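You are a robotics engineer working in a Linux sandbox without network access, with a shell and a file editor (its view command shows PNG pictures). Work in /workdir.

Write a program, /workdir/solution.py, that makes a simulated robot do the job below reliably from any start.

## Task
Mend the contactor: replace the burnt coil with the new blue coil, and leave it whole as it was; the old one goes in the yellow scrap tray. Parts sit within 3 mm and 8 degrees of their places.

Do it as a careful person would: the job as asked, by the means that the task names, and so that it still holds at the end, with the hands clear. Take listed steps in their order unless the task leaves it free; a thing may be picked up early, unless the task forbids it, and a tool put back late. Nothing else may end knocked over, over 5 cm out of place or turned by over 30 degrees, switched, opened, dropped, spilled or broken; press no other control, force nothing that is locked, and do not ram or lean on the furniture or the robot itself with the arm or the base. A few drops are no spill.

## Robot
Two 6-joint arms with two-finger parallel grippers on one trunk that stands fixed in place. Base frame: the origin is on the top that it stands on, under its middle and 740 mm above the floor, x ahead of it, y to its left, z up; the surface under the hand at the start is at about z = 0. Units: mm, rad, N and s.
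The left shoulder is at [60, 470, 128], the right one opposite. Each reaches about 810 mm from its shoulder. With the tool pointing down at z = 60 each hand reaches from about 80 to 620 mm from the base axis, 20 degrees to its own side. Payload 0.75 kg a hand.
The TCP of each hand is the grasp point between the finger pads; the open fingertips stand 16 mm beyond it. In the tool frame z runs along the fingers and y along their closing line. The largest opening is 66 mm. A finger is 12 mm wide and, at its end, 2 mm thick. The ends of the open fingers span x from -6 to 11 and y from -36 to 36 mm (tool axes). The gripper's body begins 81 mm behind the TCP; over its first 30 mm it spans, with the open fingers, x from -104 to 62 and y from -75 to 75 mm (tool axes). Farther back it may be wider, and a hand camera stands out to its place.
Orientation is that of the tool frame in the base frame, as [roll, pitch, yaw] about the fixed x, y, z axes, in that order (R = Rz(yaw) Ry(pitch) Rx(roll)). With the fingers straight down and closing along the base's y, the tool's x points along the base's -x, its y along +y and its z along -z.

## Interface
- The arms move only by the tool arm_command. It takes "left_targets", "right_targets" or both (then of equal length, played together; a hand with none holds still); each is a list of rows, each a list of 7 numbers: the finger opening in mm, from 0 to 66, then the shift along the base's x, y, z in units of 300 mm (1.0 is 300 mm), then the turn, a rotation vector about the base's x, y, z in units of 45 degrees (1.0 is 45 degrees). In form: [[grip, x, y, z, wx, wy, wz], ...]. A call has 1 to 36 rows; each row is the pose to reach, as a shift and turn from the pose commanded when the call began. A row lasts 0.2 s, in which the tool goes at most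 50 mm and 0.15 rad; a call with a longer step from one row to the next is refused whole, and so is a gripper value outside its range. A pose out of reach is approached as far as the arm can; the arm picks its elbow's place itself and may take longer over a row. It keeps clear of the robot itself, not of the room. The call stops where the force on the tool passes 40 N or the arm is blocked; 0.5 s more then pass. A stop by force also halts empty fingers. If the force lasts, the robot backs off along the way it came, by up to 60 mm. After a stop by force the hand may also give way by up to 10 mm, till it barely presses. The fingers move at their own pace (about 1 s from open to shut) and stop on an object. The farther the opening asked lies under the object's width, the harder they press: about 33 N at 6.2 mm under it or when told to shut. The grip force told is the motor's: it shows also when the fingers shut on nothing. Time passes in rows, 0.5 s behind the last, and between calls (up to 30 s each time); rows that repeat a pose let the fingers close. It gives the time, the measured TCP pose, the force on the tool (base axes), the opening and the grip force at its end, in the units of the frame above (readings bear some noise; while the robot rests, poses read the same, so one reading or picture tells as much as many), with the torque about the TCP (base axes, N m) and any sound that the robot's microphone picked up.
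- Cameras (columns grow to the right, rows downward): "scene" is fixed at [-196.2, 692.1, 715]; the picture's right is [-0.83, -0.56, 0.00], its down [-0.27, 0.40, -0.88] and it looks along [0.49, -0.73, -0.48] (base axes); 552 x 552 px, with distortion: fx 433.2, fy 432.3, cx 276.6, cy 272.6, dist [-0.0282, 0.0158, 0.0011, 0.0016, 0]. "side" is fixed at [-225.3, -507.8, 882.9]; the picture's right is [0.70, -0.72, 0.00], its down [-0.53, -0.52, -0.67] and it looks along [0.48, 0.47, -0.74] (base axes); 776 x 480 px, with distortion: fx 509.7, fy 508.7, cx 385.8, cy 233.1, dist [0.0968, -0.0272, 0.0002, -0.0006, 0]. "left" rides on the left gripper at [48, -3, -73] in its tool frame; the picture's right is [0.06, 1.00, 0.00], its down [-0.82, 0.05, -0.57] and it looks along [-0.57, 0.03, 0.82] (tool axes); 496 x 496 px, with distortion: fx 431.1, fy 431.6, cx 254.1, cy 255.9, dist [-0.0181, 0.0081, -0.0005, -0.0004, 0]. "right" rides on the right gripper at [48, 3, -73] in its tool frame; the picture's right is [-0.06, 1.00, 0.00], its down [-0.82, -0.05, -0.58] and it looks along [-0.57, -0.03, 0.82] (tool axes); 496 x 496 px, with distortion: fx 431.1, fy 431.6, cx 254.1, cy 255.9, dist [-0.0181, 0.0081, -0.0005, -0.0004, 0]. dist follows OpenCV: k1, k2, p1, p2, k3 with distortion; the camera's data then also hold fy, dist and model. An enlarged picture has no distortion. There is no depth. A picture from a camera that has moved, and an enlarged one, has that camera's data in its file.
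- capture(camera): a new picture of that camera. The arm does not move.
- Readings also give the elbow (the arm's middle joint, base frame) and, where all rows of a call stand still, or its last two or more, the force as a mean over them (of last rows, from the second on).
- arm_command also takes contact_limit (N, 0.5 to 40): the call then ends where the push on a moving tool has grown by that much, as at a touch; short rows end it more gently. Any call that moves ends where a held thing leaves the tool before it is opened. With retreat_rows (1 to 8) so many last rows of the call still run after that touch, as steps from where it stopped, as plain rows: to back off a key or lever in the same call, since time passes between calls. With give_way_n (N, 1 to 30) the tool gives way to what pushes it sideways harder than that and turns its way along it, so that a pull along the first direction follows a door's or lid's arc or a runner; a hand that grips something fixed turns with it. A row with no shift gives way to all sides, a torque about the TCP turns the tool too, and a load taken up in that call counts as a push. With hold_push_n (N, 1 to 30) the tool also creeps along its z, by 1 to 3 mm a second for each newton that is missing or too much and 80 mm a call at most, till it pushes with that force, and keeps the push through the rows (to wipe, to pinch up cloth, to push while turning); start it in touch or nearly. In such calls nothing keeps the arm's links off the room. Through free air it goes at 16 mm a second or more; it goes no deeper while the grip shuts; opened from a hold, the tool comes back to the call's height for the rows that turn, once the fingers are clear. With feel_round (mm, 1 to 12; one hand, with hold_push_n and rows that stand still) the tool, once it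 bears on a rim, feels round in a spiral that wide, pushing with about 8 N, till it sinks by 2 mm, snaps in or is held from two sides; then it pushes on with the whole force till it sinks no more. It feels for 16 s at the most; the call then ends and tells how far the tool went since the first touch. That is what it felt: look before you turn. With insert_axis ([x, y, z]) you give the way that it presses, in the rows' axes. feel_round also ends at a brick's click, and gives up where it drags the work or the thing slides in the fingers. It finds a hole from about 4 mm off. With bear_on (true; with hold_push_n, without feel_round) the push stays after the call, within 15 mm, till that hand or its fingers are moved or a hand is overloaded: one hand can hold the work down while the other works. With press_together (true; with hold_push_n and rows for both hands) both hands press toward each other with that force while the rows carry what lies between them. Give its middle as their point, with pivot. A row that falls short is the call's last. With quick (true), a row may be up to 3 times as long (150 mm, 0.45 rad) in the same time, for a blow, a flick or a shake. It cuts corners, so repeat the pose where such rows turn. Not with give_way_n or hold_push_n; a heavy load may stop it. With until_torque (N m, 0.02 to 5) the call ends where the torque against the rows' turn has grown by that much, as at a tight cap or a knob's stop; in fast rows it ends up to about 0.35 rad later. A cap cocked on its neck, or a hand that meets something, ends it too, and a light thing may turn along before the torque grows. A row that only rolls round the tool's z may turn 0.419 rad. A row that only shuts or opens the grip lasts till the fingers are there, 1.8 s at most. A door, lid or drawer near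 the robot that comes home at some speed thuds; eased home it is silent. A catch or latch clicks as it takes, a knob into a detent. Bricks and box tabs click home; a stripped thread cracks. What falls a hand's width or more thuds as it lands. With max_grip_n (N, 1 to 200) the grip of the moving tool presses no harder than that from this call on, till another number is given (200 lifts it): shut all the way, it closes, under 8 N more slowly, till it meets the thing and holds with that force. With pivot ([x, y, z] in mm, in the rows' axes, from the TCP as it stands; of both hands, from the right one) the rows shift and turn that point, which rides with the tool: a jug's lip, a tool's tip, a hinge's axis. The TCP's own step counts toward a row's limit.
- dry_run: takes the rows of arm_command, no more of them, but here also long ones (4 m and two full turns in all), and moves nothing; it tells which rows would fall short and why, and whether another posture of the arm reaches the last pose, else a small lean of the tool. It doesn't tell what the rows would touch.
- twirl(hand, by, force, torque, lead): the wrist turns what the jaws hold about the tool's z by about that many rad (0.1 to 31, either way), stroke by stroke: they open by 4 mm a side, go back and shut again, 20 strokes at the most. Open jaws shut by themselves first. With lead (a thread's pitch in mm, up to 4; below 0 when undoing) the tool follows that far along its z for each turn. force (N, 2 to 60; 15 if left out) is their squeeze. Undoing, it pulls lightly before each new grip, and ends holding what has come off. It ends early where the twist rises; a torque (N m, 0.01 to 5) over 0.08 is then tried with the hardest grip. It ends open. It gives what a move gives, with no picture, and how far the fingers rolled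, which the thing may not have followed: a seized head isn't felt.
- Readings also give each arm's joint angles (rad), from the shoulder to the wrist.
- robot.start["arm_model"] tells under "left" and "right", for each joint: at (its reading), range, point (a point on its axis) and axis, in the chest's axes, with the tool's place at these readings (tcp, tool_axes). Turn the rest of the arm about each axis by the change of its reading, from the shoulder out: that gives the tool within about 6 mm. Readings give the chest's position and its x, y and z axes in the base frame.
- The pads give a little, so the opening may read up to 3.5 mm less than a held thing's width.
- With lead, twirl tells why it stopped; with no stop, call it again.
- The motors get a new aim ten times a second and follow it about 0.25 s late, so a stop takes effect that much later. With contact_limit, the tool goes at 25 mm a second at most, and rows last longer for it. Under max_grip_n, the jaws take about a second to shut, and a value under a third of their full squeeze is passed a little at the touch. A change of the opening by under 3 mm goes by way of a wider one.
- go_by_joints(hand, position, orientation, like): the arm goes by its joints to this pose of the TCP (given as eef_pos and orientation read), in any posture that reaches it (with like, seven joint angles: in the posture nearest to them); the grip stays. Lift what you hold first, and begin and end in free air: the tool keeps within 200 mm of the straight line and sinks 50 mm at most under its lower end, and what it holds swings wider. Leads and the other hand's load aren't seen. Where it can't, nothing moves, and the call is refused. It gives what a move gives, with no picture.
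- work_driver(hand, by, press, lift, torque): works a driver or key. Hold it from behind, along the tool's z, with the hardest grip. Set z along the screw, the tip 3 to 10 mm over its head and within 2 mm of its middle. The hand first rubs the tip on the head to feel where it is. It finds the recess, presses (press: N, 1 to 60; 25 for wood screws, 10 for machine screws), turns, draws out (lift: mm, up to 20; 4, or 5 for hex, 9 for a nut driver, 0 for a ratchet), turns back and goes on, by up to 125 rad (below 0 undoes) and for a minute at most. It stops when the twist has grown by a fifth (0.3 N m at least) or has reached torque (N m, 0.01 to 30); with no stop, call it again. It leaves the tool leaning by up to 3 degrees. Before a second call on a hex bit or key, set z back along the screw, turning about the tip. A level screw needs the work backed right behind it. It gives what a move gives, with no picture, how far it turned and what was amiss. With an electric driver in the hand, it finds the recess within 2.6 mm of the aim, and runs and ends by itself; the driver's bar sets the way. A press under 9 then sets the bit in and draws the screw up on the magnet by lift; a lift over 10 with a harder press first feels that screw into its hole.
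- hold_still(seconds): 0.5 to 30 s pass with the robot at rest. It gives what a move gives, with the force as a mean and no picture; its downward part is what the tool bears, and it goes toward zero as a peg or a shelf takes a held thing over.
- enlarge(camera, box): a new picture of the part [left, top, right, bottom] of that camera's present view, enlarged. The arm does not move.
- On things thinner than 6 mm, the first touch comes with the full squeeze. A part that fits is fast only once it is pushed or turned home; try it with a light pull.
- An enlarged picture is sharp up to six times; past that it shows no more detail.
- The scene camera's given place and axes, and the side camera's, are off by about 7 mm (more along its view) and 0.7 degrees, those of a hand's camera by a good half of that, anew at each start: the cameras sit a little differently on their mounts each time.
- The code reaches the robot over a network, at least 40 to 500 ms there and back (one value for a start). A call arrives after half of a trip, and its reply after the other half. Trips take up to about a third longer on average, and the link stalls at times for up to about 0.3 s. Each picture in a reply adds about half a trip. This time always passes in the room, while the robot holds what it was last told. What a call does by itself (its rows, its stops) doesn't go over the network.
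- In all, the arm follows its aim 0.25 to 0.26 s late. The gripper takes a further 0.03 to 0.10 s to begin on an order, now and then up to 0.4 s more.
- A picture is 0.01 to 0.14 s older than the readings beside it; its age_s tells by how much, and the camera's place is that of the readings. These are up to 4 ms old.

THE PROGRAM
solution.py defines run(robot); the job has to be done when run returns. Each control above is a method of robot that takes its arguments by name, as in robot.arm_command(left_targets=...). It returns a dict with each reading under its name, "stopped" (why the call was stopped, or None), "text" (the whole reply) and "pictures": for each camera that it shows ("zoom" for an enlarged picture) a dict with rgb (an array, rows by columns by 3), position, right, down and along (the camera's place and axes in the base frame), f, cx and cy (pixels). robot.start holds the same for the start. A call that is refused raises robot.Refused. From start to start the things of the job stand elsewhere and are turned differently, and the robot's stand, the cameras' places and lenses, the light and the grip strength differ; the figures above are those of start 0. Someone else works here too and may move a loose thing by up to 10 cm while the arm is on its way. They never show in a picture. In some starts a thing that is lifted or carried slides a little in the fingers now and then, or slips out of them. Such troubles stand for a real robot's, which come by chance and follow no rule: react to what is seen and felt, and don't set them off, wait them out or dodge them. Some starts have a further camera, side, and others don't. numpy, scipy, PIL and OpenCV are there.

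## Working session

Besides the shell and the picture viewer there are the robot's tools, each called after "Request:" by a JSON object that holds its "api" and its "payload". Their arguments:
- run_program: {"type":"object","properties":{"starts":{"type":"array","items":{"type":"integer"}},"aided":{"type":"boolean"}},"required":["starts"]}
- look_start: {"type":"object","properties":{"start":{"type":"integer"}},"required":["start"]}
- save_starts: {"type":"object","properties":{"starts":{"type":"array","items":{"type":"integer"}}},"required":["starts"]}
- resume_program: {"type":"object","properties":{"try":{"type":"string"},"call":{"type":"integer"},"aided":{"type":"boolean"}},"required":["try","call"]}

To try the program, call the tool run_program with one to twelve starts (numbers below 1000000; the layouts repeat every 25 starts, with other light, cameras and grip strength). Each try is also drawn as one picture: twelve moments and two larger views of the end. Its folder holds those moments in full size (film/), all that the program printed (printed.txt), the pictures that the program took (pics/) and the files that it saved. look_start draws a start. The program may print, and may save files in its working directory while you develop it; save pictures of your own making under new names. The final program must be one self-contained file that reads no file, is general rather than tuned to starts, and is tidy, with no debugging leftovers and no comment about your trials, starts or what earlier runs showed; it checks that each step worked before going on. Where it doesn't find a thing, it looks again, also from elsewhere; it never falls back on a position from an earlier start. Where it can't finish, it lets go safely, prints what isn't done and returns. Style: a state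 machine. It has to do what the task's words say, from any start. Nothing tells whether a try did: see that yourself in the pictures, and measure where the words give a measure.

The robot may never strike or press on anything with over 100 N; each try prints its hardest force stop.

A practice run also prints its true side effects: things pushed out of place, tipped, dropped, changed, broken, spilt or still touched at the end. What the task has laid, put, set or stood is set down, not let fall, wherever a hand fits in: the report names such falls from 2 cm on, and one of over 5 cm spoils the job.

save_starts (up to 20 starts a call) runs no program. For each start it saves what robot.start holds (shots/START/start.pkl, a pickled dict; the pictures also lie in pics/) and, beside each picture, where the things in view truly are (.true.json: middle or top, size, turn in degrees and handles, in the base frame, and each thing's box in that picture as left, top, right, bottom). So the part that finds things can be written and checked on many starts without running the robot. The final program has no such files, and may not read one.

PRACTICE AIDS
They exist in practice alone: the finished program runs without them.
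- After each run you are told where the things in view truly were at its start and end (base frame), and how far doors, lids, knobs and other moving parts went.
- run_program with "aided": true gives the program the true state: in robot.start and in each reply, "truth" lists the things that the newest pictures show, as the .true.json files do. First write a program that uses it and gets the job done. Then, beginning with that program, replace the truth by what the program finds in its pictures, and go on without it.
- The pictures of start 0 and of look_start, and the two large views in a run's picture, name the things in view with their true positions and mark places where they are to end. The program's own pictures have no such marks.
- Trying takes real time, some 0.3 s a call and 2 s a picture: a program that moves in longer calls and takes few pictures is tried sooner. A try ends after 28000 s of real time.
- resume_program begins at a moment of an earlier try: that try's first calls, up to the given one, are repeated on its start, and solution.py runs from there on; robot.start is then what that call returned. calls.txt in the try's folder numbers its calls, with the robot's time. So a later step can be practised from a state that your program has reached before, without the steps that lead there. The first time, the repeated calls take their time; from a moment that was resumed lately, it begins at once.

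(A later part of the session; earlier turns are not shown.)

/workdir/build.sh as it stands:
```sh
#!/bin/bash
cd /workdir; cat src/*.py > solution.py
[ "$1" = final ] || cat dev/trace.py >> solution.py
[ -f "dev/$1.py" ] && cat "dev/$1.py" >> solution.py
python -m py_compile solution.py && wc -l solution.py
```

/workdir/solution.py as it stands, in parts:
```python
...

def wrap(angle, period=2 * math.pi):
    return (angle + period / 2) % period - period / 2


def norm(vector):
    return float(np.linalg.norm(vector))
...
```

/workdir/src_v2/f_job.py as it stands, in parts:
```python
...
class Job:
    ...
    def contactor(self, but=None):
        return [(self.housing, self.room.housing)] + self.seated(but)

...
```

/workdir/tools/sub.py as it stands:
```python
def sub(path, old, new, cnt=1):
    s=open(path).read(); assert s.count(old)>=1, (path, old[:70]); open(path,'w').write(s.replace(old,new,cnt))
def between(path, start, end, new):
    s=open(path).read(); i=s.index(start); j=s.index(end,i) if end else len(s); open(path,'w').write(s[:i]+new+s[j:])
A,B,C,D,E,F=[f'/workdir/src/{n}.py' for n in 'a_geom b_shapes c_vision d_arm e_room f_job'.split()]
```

```bash
cd /workdir && rm -rf src_v6 && cp -r src src_v6 && ./build.sh final && python - <<'E'
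import ast,re,collections
s=open('solution.py').read(); t=ast.parse(s)
words=collections.Counter(re.findall(r'[A-Za-z_]\w*',s))
names=set()
for n in ast.walk(t):
    if isinstance(n,(ast.FunctionDef,ast.ClassDef)): names.add(n.name)
    if isinstance(n,ast.Name) and isinstance(n.ctx,ast.Store): names.add(n.id)
    if isinstance(n,ast.Attribute) and isinstance(n.ctx,ast.Store): names.add(n.attr)
    if isinstance(n,(ast.Import,ast.ImportFrom)): names|={a.asname or a.name for a in n.names}
print('once:',[n for n in names if words[n]<2])
for f in ast.walk(t):
    if isinstance(f,ast.FunctionDef):
        loads={n.id for n in ast.walk(f) if isinstance(n,ast.Name) and isinstance(n.ctx,ast.Load)}
        st={n.id for n in ast.walk(f) if isinstance(n,ast.Name) and isinstance(n.ctx,ast.Store)}|{a.arg for a in f.args.args}
        u=st-loads-{'_','self'}
        if u: print(f.name,u)
print([(i+1,len(l)) for i,l in enumerate(s.split('\n')) if len(l)>120])
print(re.findall(r'.*(?:open\(|truth|pickle|TODO|debug|trial).*',s))
E
head -12 solution.py; cat src/c_vision.py
```

```text
1918 solution.py
once: ['wrap']
[]
[]
import contextlib
import functools
import itertools
import math
from enum import Enum, auto

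import cv2
import numpy as np
from scipy.spatial.transform import Rotation

DEG = math.pi / 180
UP = np.array([0.0, 0.0, 1.0])
# ---------------------------------------------------------------- fitting shapes to pictures

CELL = 2.5
MAP = np.dstack(np.meshgrid(np.arange(0, 560, CELL), np.arange(-520, 340, CELL), indexing='ij'))


class View:
    """An undistorted picture, its camera's pose and the things known to be in the way."""

    def __init__(self, picture):
        self.focal = np.array([picture['f'], picture.get('fy', picture['f'])])
        self.centre = np.array([picture['cx'], picture['cy']])
        rgb = picture['rgb']
        self.size = np.array(rgb.shape[1::-1])
        if 'dist' in picture:
            lens = np.array([[self.focal[0], 0, self.centre[0]], [0, self.focal[1], self.centre[1]], [0, 0, 1]])
            maps = cv2.initUndistortRectifyMap(lens, np.array(picture['dist'], float), None, lens,
                                               rgb.shape[1::-1], cv2.CV_32FC1)
            rgb = cv2.remap(rgb, *maps, cv2.INTER_CUBIC, borderMode=cv2.BORDER_REPLICATE)
        self.rgb = rgb
        left, _, right = np.linalg.svd(np.array([picture['right'], picture['down'], picture['along']]).T)
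        self.pose = frame(left @ right, picture['position'])
        log = np.log(cv2.GaussianBlur(rgb.astype(np.float32), (0, 0), 0.7) + 12)
        self.colour = np.dstack([log.mean(2), log[..., 0] - log[..., 1], log[..., 2] - log[..., 1]])
        self.free = np.zeros(rgb.shape[:2], np.uint8)
        self.free[3:-3, 3:-3] = 1
        self._slopes = self._kinds = None

    @property
    def eye(self):
        return self.pose[:3, 3]

    def depth(self, points):
        return (np.asarray(points, float) - self.eye) @ self.pose[:3, 2]

    def project(self, points):
        local = apply(inv(self.pose), points)
        return local[..., :2] / np.maximum(local[..., 2:], 1e-3) * self.focal + self.centre

    def rays(self, pixels):
        flat = (np.asarray(pixels, float) - self.centre) / self.focal
        return np.concatenate([flat, np.ones_like(flat[..., :1])], -1) @ self.pose[:3, :3].T

    def on_plane(self, pixels, height):
        rays = self.rays(pixels)
        return self.eye + rays * (height - self.eye[2]) / rays[..., 2:]

    def sample(self, image, pixels, outside=0):
        pixels = np.atleast_2d(pixels).astype(np.float32)
        grid = pixels if pixels.ndim == 3 else pixels[:, None]
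        values = cv2.remap(image, grid[..., 0], grid[..., 1], cv2.INTER_LINEAR, borderValue=outside)
        return values if pixels.ndim == 3 else values[:, 0]

    def shows(self, pixels):
        return self.sample(self.free, pixels) > 0

    def swung(self, pose, start, end):
        """The pose, swung about the camera so that what showed at one pixel shows at another."""
        old, new = unit(self.rays([start, end]))
        return frame(turn(np.cross(old, new)), self.eye) @ frame(pos=-self.eye) @ pose

    def hide_fingers(self, tool, opening):
        for outline in finger_outlines(opening):
            outer, tip, heel, inner = self.project(apply(tool, outline))
            far = [tip + 900 * unit(outer - tip), heel + 900 * unit(inner - heel)]
            corners = np.int32([far[0], tip, heel, far[1]])
            cv2.fillPoly(self.free, [corners], 0)
            cv2.polylines(self.free, [corners], True, 0, 7)

    def covered(self, pose, size):
        """The mask of the pixels that a box covers."""
        corners = self.project(apply(pose, box_corners(size)))
        outline = cv2.convexHull(np.int32(np.clip(corners, -3000, 3000)))
        return cv2.fillPoly(np.zeros_like(self.free), [outline], 1)

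    def hide_box(self, pose, size):
        self.free[cv2.dilate(self.covered(pose, size), np.ones((5, 5))) > 0] = 0

    def overlap(self, kind, pose, size):
        """How well a box covers just the pixels of this kind, from 0 to 1."""
        expected, found = (self.free * mask > 0 for mask in (self.covered(pose, size), self.kinds()[kind]))
        return (expected & found).sum() / max((expected | found).sum(), 1)

    def share(self, kind, pose, size):
        """The share of this kind among the pixels that a box covers."""
        expected = self.free * self.covered(pose, size) > 0
        return (expected & self.kinds()[kind]).sum() / max(expected.sum(), 1)

    def from_above(self, image, height):
        """An image of this view laid on the bench map at some height, and where it is in sight."""
        points = np.dstack([MAP, np.full(MAP.shape[:2], float(height))])
        pixels = self.project(points)
        return self.sample(image.astype(np.float32), pixels), self.shows(pixels) & (self.depth(points) > 20)

    def kinds(self):
        """Masks of the kinds of surface, told apart by their colour against that of the bench."""
        if self._kinds is None:
            colour = cv2.GaussianBlur(self.colour, (0, 0), 1.0)
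            laid, seen = self.from_above(colour, 0)
            greens = laid[seen & (abs(laid[..., 1] + 0.2) < 0.17) & (abs(laid[..., 2] + 0.14) < 0.16)]
            bench = MATERIALS['bench']
            if len(greens) > 200:       # a colour cast makes grey things greenish, but the bench is greener
                bench = np.median(greens[greens[:, 1] < np.percentile(greens[:, 1], 10) + 0.04], 0)
            light, red, blue = np.moveaxis(colour - bench, 2, 0)
            green = (abs(red + 0.03) < 0.09) & (abs(blue) < 0.13) & (light > -1)
            neutral = ~green & (abs(red - 0.17) < 0.17) & (abs(blue - 0.08) < 0.22)
            self._kinds = {'bench': green, 'pale': neutral & (light > -0.6),
                           'dark': ~green & (light < -0.45) & (blue < 0.35),
                           'red': (red > 0.45) & (blue > -0.3), 'blue': (blue > 0.35) & (red < 0),
                           'yellow': (blue < -0.21) & (red > 0.16)}
        return self._kinds

    def slopes(self):
        """Colour gradients at half size, and where they count."""
        if self._slopes is None:
            half = cv2.GaussianBlur(self.colour, (0, 0), 1.2)[::2, ::2]
            self._slopes = [cv2.Sobel(half, cv2.CV_32F, *order, scale=0.3) for order in ((1, 0), (0, 1))]
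        return self._slopes, self.free[::2, ::2]


def thinned(pixels, cell):
    """Indices that leave one of the pixels in each cell of a grid."""
    return np.sort(np.unique(np.round(pixels / cell) @ (1, 4096), return_index=True)[1])


class Edges:
    """The edge points of a shape that face a camera, with the contrast expected across each."""

    def __init__(self, view, shape, pose, others=(), most=900):
        points = apply(pose, shape.points)
        pixels = view.project(points)
        keep = (view.depth(points) > 12) & (abs(pixels - view.size / 2) < view.size / 2 + 60).all(1)
        index = np.flatnonzero(keep & shape.marked(pose))
        scene = [item for item in ((shape, pose), *others) if len(item[0].boxes)]
        rays = points[index] - view.eye
        reach = self._meet(scene, view.eye, rays)[0]
        index = index[(1 - reach) * np.linalg.norm(rays, axis=1) < 0.5]
        index = index[thinned(pixels[index], 3)]
        index = index[np.unique(np.linspace(0, len(index) - 1, min(most, len(index))).astype(int))]
        self.index, self.points, self.tangents = index, shape.points[index], shape.tangents[index]
        pixels, normals = self.place(view, pose)
        (_, ahead), (_, behind) = (self._meet(scene, view.eye, view.rays(pixels + side * normals))
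                                   for side in (1.5, -1.5))
        step = np.nan_to_num(ahead - behind) if len(shape.boxes) else np.tile([1.0, 0, 0], (len(index), 1))
        self.sign = np.sign(step[:, 0]) * (abs(step[:, 0]) > 0.6)
        hue = np.linalg.norm(step[:, 1:], axis=1)
        self.hue = unit(step[:, 1:]) * (hue > 0.12)[:, None]
        self.vivid = hue > 0.45
        self.weight = np.where((self.sign != 0) | (hue > 0.12), 1.0, 0.5)

    @staticmethod
    def _meet(scene, eye, rays):
        reach, colours = np.full(len(rays), np.inf), np.tile(MATERIALS['bench'], (len(rays), 1))
        for shape, pose in scene:
            near, colour = shape.cast(pose, eye, rays)
            colours = np.where((near < reach)[:, None], colour, colours)
            reach = np.minimum(near, reach)
        return reach, colours

    def place(self, view, pose):
        pixels = view.project(apply(pose, self.points))
        along = unit(view.project(apply(pose, self.points + 0.1 * self.tangents)) - pixels)
        return pixels, np.c_[-along[:, 1], along[:, 0]]

    def response(self, step):
        """How strongly colour steps (points x ... x 3) agree with each point's expected contrast."""
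        def each(values):
            return values.reshape((-1,) + (1,) * (step.ndim - 2)).astype(np.float32)
        sign = each(self.sign)
        light = np.where(sign == 0, abs(step[..., 0]), np.maximum(sign * step[..., 0], 0))
        hue = np.maximum(each(self.hue[:, 0]) * step[..., 1] + each(self.hue[:, 1]) * step[..., 2], 0)
        return np.where(each(self.vivid) > 0, np.minimum(light, 2 * hue) + hue, light + 2 * hue)


class Fit:
    """A fitted pose, its covariance, and the share of the edges in view that the picture bears out."""

    def __init__(self, pose, cov, support, count):
        self.pose, self.cov, self.support, self.count = pose, cov, support, count
        self.good = support > 0.6 and count >= 40
        self.merit = count * (support - 0.6)


def slide(view, edges, poses, reach, margin=8):
    """Slides each of some nearly equal poses over the picture; gives (score, pose) at the best places."""
    (slope_x, slope_y), free = view.slopes()
    pixels, normals = edges.place(view, poses[0])
    middle, reach = np.round(pixels / 2).astype(int), int(reach / 2)
    span = np.arange(-reach - margin, reach + margin + 1)
    rows = np.clip(middle[:, 1, None] + span, 0, free.shape[0] - 1)[:, :, None]
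    cols = np.clip(middle[:, 0, None] + span, 0, free.shape[1] - 1)[:, None, :]
    across, down = slope_x[rows, cols], slope_y[rows, cols]
    nx, ny = normals.T.astype(np.float32)[:, :, None, None, None]
    strength = edges.response(nx * across + ny * down) - 0.7 * abs(ny * across - nx * down)[..., 0]
    strength = np.maximum(strength, 0)
    maps = np.where(free[rows, cols] > 0, strength / (strength + 0.15), 0.25).astype(np.float32)
    maps = np.array([cv2.dilate(one, np.ones((2, 2))) for one in maps]) * edges.weight[:, None, None]
    windows = np.lib.stride_tricks.sliding_window_view(maps.astype(np.float32), (2 * reach + 1,) * 2, (1, 2))
    found = []
    for pose in poses:
        points = apply(pose, edges.points)
        start = np.clip(np.round(view.project(points) / 2 + 0.5).astype(int) - middle + margin, 0, 2 * margin)
        total = windows[np.arange(len(start)), start[:, 1], start[:, 0]].sum(0) / edges.weight.sum()
        row, col = np.unravel_index(total.argmax(), total.shape)
        centre = view.project(points.mean(0))
        found.append((float(total[row, col]), view.swung(pose, centre, centre + 2 * (np.array([col, row]) - reach))))
    return found


def refine(view, shape, pose, prior, cov, others=(), radii=(6, 4, 3, 2, 2)):
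    """Pulls the shape's edges onto the nearest matching edges of the picture."""
    stiffness, support, count = np.linalg.inv(cov), 0.0, 0
    information = stiffness
    for stage, radius in enumerate(radii):
        if stage in (0, 2):
            edges = Edges(view, shape, pose, others)
        if len(edges.points) < 10:
            break
        pixels, normals = edges.place(view, pose)
        offsets, strength = edge_offsets(view, edges, pixels, normals, radius)
        seen = view.shows(pixels) * edges.weight
        points = apply(pose, edges.points)
        local = apply(inv(view.pose), points)
        pull = normals * view.focal / local[:, 2:]
        pull = np.c_[pull, -(pull * local[:, :2]).sum(1) / local[:, 2]] @ view.pose[:3, :3].T
        jacobian = np.c_[pull, np.cross(points - pose[:3, 3], pull)]
        step, noise = np.zeros(6), 0.3 * radius
        for _ in range(4):
            misses = offsets - jacobian @ step
            weights = seen * strength / (1 + (misses / noise) ** 2) / (3 * noise) ** 2
            information = jacobian.T @ (weights[:, None] * jacobian) + stiffness
            step = np.linalg.solve(information, jacobian.T @ (weights * offsets) + stiffness @ gap(pose, prior))
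        pose = nudge(pose, step)
        borne = (abs(offsets - jacobian @ step) < 1.2) * np.minimum(2 * strength, 1)
        support, count = float(seen @ borne / max(seen.sum(), 1)), int((seen > 0).sum())
    return Fit(pose, np.linalg.inv(information), support, count)


def edge_offsets(view, edges, pixels, normals, radius):
    """For each edge point: how far along its normal the likeliest edge lies, and how clear it is."""
    span = np.arange(-radius - 1.5, radius + 1.6, 0.5)
    along = np.c_[normals[:, 1], -normals[:, 0]]
    grid = pixels[:, None] + span[:, None] * normals[:, None]
    profile = sum(view.sample(view.colour, grid + side * along[:, None]) for side in (-1.2, 0, 1.2)) / 3
    strength = edges.response(profile[:, 4:] - profile[:, :-4]) * view.shows(grid)[:, 2:-2]
    before, here, after = strength[:, :-2], strength[:, 1:-1], strength[:, 2:]
    peak = (here > before) & (here >= after) & (here > 0.02)
    offsets = span[3:-3] + 0.25 * (before - after) / np.minimum(before - 2 * here + after, -1e-6) * peak
    clear = peak * here / (here + 0.12)
    rows, best = np.arange(len(pixels)), (clear * np.exp(-(offsets / radius) ** 2)).argmax(1)
    return offsets[rows, best], clear[rows, best]


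def locate(view, shape, prior, cov, others=(), tries=60):
    """The best fit of a shape round a pose that is known up to the covariance `cov`."""
    first = refine(view, shape, prior, prior, cov, others)
    if first.support > 0.86 and first.count > 100:
        return first
    edges = Edges(view, shape, prior, others, most=320)
    if len(edges.points) < 10:
        return first
    centre = edges.place(view, prior)[0].mean(0)
    poses, shifts = [prior], [0.0]
    for step in np.random.default_rng(0).multivariate_normal(np.zeros(6), cov, tries):
        pose = nudge(prior, step)
        moved = edges.place(view, pose)[0].mean(0)
        poses.append(view.swung(pose, moved, centre))
        shifts.append(norm(moved - centre))
    found = slide(view, edges, poses, np.clip(1.3 * max(shifts), 6, 90))
    found.sort(key=lambda item: -item[0])
    fits = [refine(view, shape, pose, prior, cov, others) for _, pose in found[:4]]
    return max(fits + [first], key=lambda fit: fit.support * fit.count)


def find_fingers(view, tool, opening):
    """Fits the fingers in their own camera's view; the camera sits some millimetres off its given place."""
    arm = lever(tool[:3, 3] - view.eye)
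    doubt = arm @ spread([4.5, 4.5, 2], 0.25 * DEG, view.pose[:3, :3]) @ arm.T
    fits = []
    for depth in sorted(range(-16, 17, 4), key=abs):
        fits.append(locate(view, finger_shape(opening), frame(pos=depth * view.pose[:3, 2]) @ tool, doubt))
        if fits[-1].support > 0.96 and fits[-1].count > 120:
            break
    return max(fits, key=lambda fit: fit.support * min(fit.count, 100))


def outside(points, pose, half):
    """How far points lie outside a level rectangle with these half sizes."""
    return (abs((points[..., :2] - pose[:2, 3]) @ on_level(pose, 0)[:2, :2]) - half).max(-1)


def stencil(half, yaw, rim=0.0):
    """How far each cell of a small map lies outside a turned rectangle in its middle."""
    count = math.ceil((norm(half) + rim) / CELL)
    span = np.arange(-count, count + 1) * CELL
    return outside(np.dstack(np.meshgrid(span, span, indexing='ij')), level(yaw=yaw), half)


def patches(view, kind, size, height, most=3):
    """Poses at which the view shows a level rectangle of this kind of surface, the likeliest first."""
    laid, seen = view.from_above(view.kinds()[kind], height + size[2])
    laid, seen = laid * seen, seen.astype(np.float32)
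    cells, count = np.argwhere(laid > 0.5), int(norm(size[:2]) / 2 / CELL) + 4
    if len(cells) < 20:
        return []
    window = tuple(slice(max(low - count, 0), high + count) for low, high in zip(cells.min(0), cells.max(0)))
    places, yaws, scores = MAP[window], np.arange(0, 180, 10) * DEG, []
    for yaw in yaws:
        beyond, shares = stencil(size[:2] / 2, yaw, 10), []
        for zone in (beyond <= 0, (beyond > 1) & (beyond < 9)):
            found, in_sight = (cv2.filter2D(image[window], -1, np.float32(zone / zone.sum()),
                                            borderType=cv2.BORDER_CONSTANT) for image in (laid, seen))
            shares.append(found / np.maximum(in_sight, 0.6))
        scores.append(shares[0] - shares[1] - 0.4 * (1 - in_sight))
    best, score, found = np.argmax(scores, 0), np.max(scores, 0), []
    while len(found) < most and score.max() > 0.25:
        cell = np.unravel_index(score.argmax(), score.shape)
        found.append(level(*places[cell], height, yaws[best[cell]]))
        score[np.linalg.norm(places - places[cell], axis=2) < 0.7 * size[0]] = 0
    return found


def spots(view, kind, size, floors, near, most=12):
    """Points round which the view shows much of this kind; `floors` lists (height, mask of the map)."""
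    scores, found = [], []
    for height, mask in floors:
        laid, seen = view.from_above(view.kinds()[kind], height + size[2] / 2)
        share = cv2.GaussianBlur(laid * seen, (0, 0), size[1] / 2.5 / CELL) * mask
        scores.append((share > 0.2) * (share + 1 - np.linalg.norm(MAP - near[:2], axis=2) / 200))
    scores = np.array(scores)
    while len(found) < most and scores.max() > 0:
        floor, *cell = np.unravel_index(scores.argmax(), scores.shape)
        found.append(np.r_[MAP[tuple(cell)], floors[floor][0]])
        scores[floor, np.linalg.norm(MAP - found[-1][:2], axis=2) < 30] = 0
    return found


def hide_known(view, solids):
    """Hides the edges that known things account for, so that nothing else is fitted to them."""
    known = np.zeros_like(view.free)
    for shape, pose in solids:
        edges = Edges(view, shape, pose, solids)
        if len(edges.points):
            pixels, normals = edges.place(view, pose)
            offsets, strength = edge_offsets(view, edges, pixels, normals, 3)
            for pixel in (pixels + offsets[:, None] * normals)[strength > 0.3]:
                cv2.circle(known, np.int32(pixel), 4, 1, -1)
    view.free[known > 0] = 0


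def edge_maps(view, kind):
    """At half size, for each of twelve directions: how well each pixel does as an edge of this kind."""
    (slope_x, slope_y), free = view.slopes()
    near, maps = cv2.dilate(np.uint8(view.kinds()[kind]), np.ones((11, 11)))[::2, ::2], []
    for angle in np.arange(12) * 15 * DEG:
        across, along = (abs(math.cos(way) * slope_x + math.sin(way) * slope_y) @ np.float32([1, 2, 2])
                         for way in (angle + math.pi / 2, angle))
        strength = np.maximum(across - 1.5 * along, 0) * free
        maps.append(np.where(free, cv2.dilate(strength / (strength + 0.12), np.ones((3, 3))) * near - 0.4, -0.1))
    return np.float32(maps)


def attitudes(size):
    """Turns that a fallen part may have: on its foot, its top, its side or its end, or leaning."""
    square = [(0, 0, 180), (180, 0, 180), (90, 0, 360), (0, 90, 360)][:3 + (size[0] < 3 * size[2])]
    angles = [(roll, pitch, yaw) for roll, pitch, span in square for yaw in range(0, span, 6)]
    angles += [(*lean, yaw) for lean in ((28, 0), (56, 0), (115, 0), (152, 0), (0, 24), (0, 50), (0, 156))
               for yaw in range(0, 360, 9)]
    return Rotation.from_euler('xyz', angles, degrees=True).as_matrix()


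def tumbles(view, kind, shape, size, points, most=16, reach=20):
    """Rough poses of a shape that may lie any way round over one of the points, the likeliest first."""
    maps = np.pad(edge_maps(view, kind), [(0, 0), (2 * reach,) * 2, (2 * reach,) * 2], constant_values=-0.1)
    windows = np.lib.stride_tricks.sliding_window_view(maps, (2 * reach + 1,) * 2, (1, 2))
    found, chosen = [], []
    for point, rot in itertools.product(points, attitudes(size)):
        centre = view.project(point + UP * size[2] / 2)
        pose = frame(rot, view.on_plane(centre, point[2] + abs(rot[2]) @ size / 2) - rot[:, 2] * size[2] / 2)
        marks = np.flatnonzero(shape.marked(pose))
        marks = marks[::max(len(marks) // 150, 1)]
        placed = apply(pose, shape.points[marks])
        pixels, ahead = view.project([placed, placed + shape.tangents[marks] @ rot.T])
        facing = np.flatnonzero(shape.cast(pose, view.eye, placed - view.eye)[0] > 0.998)
        facing = facing[thinned(pixels[facing], 7)]
        ways = np.round(np.arctan2(*(ahead - pixels)[facing].T[::-1]) / (15 * DEG)).astype(int) % 12
        cells = np.clip(np.round(pixels[facing] / 2).astype(int) + reach, 0, np.array(windows.shape[2:0:-1]) - 1)
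        total = windows[ways, cells[:, 1], cells[:, 0]].sum(0)
        shift = 2 * (np.array(np.unravel_index(total.argmax(), total.shape)[::-1]) - reach)
        found.append((total.max(), pose, centre, centre + shift))
    for _, *slid in sorted(found, key=lambda item: -item[0])[:20 * most]:
        pose = view.swung(*slid)
        if len(chosen) < most and all(miss(pose, other) > 12 for other in chosen):
            chosen.append(pose)
    return chosen
```

```bash
cd /workdir && grep -n "wrap" dev/*.py | head -5; python - <<'E'
import sys; sys.path.insert(0,'tools')
from sub import *
sub(A,'''def wrap(angle, period=2 * math.pi):
    return (angle + period / 2) % period - period / 2


''','')
sub(A,'import contextlib\n','''"""Replaces the burnt coil of a contactor.

A state machine takes off the arc cover, the armature and the retainer, lays the burnt coil in the scrap tray,
fits the new coil and puts the rest back. Every thing is found by fitting its shape to a hand camera's picture,
and the same pictures correct the arms' readings. After a setback it looks anew and takes the step up again.
"""
import contextlib
''')
E
rm -rf src_v6 && cp -r src src_v6 && ./build.sh final && cp solution.py final_v6.py
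```

```text
dev/V.py:58:def wrap(angle, period=2 * math.pi):
dev/trace.py:74:def _wrap(name):
dev/trace.py:82:    if hasattr(Job, _s.name.lower()): _wrap(_s.name.lower())
1920 solution.py
```

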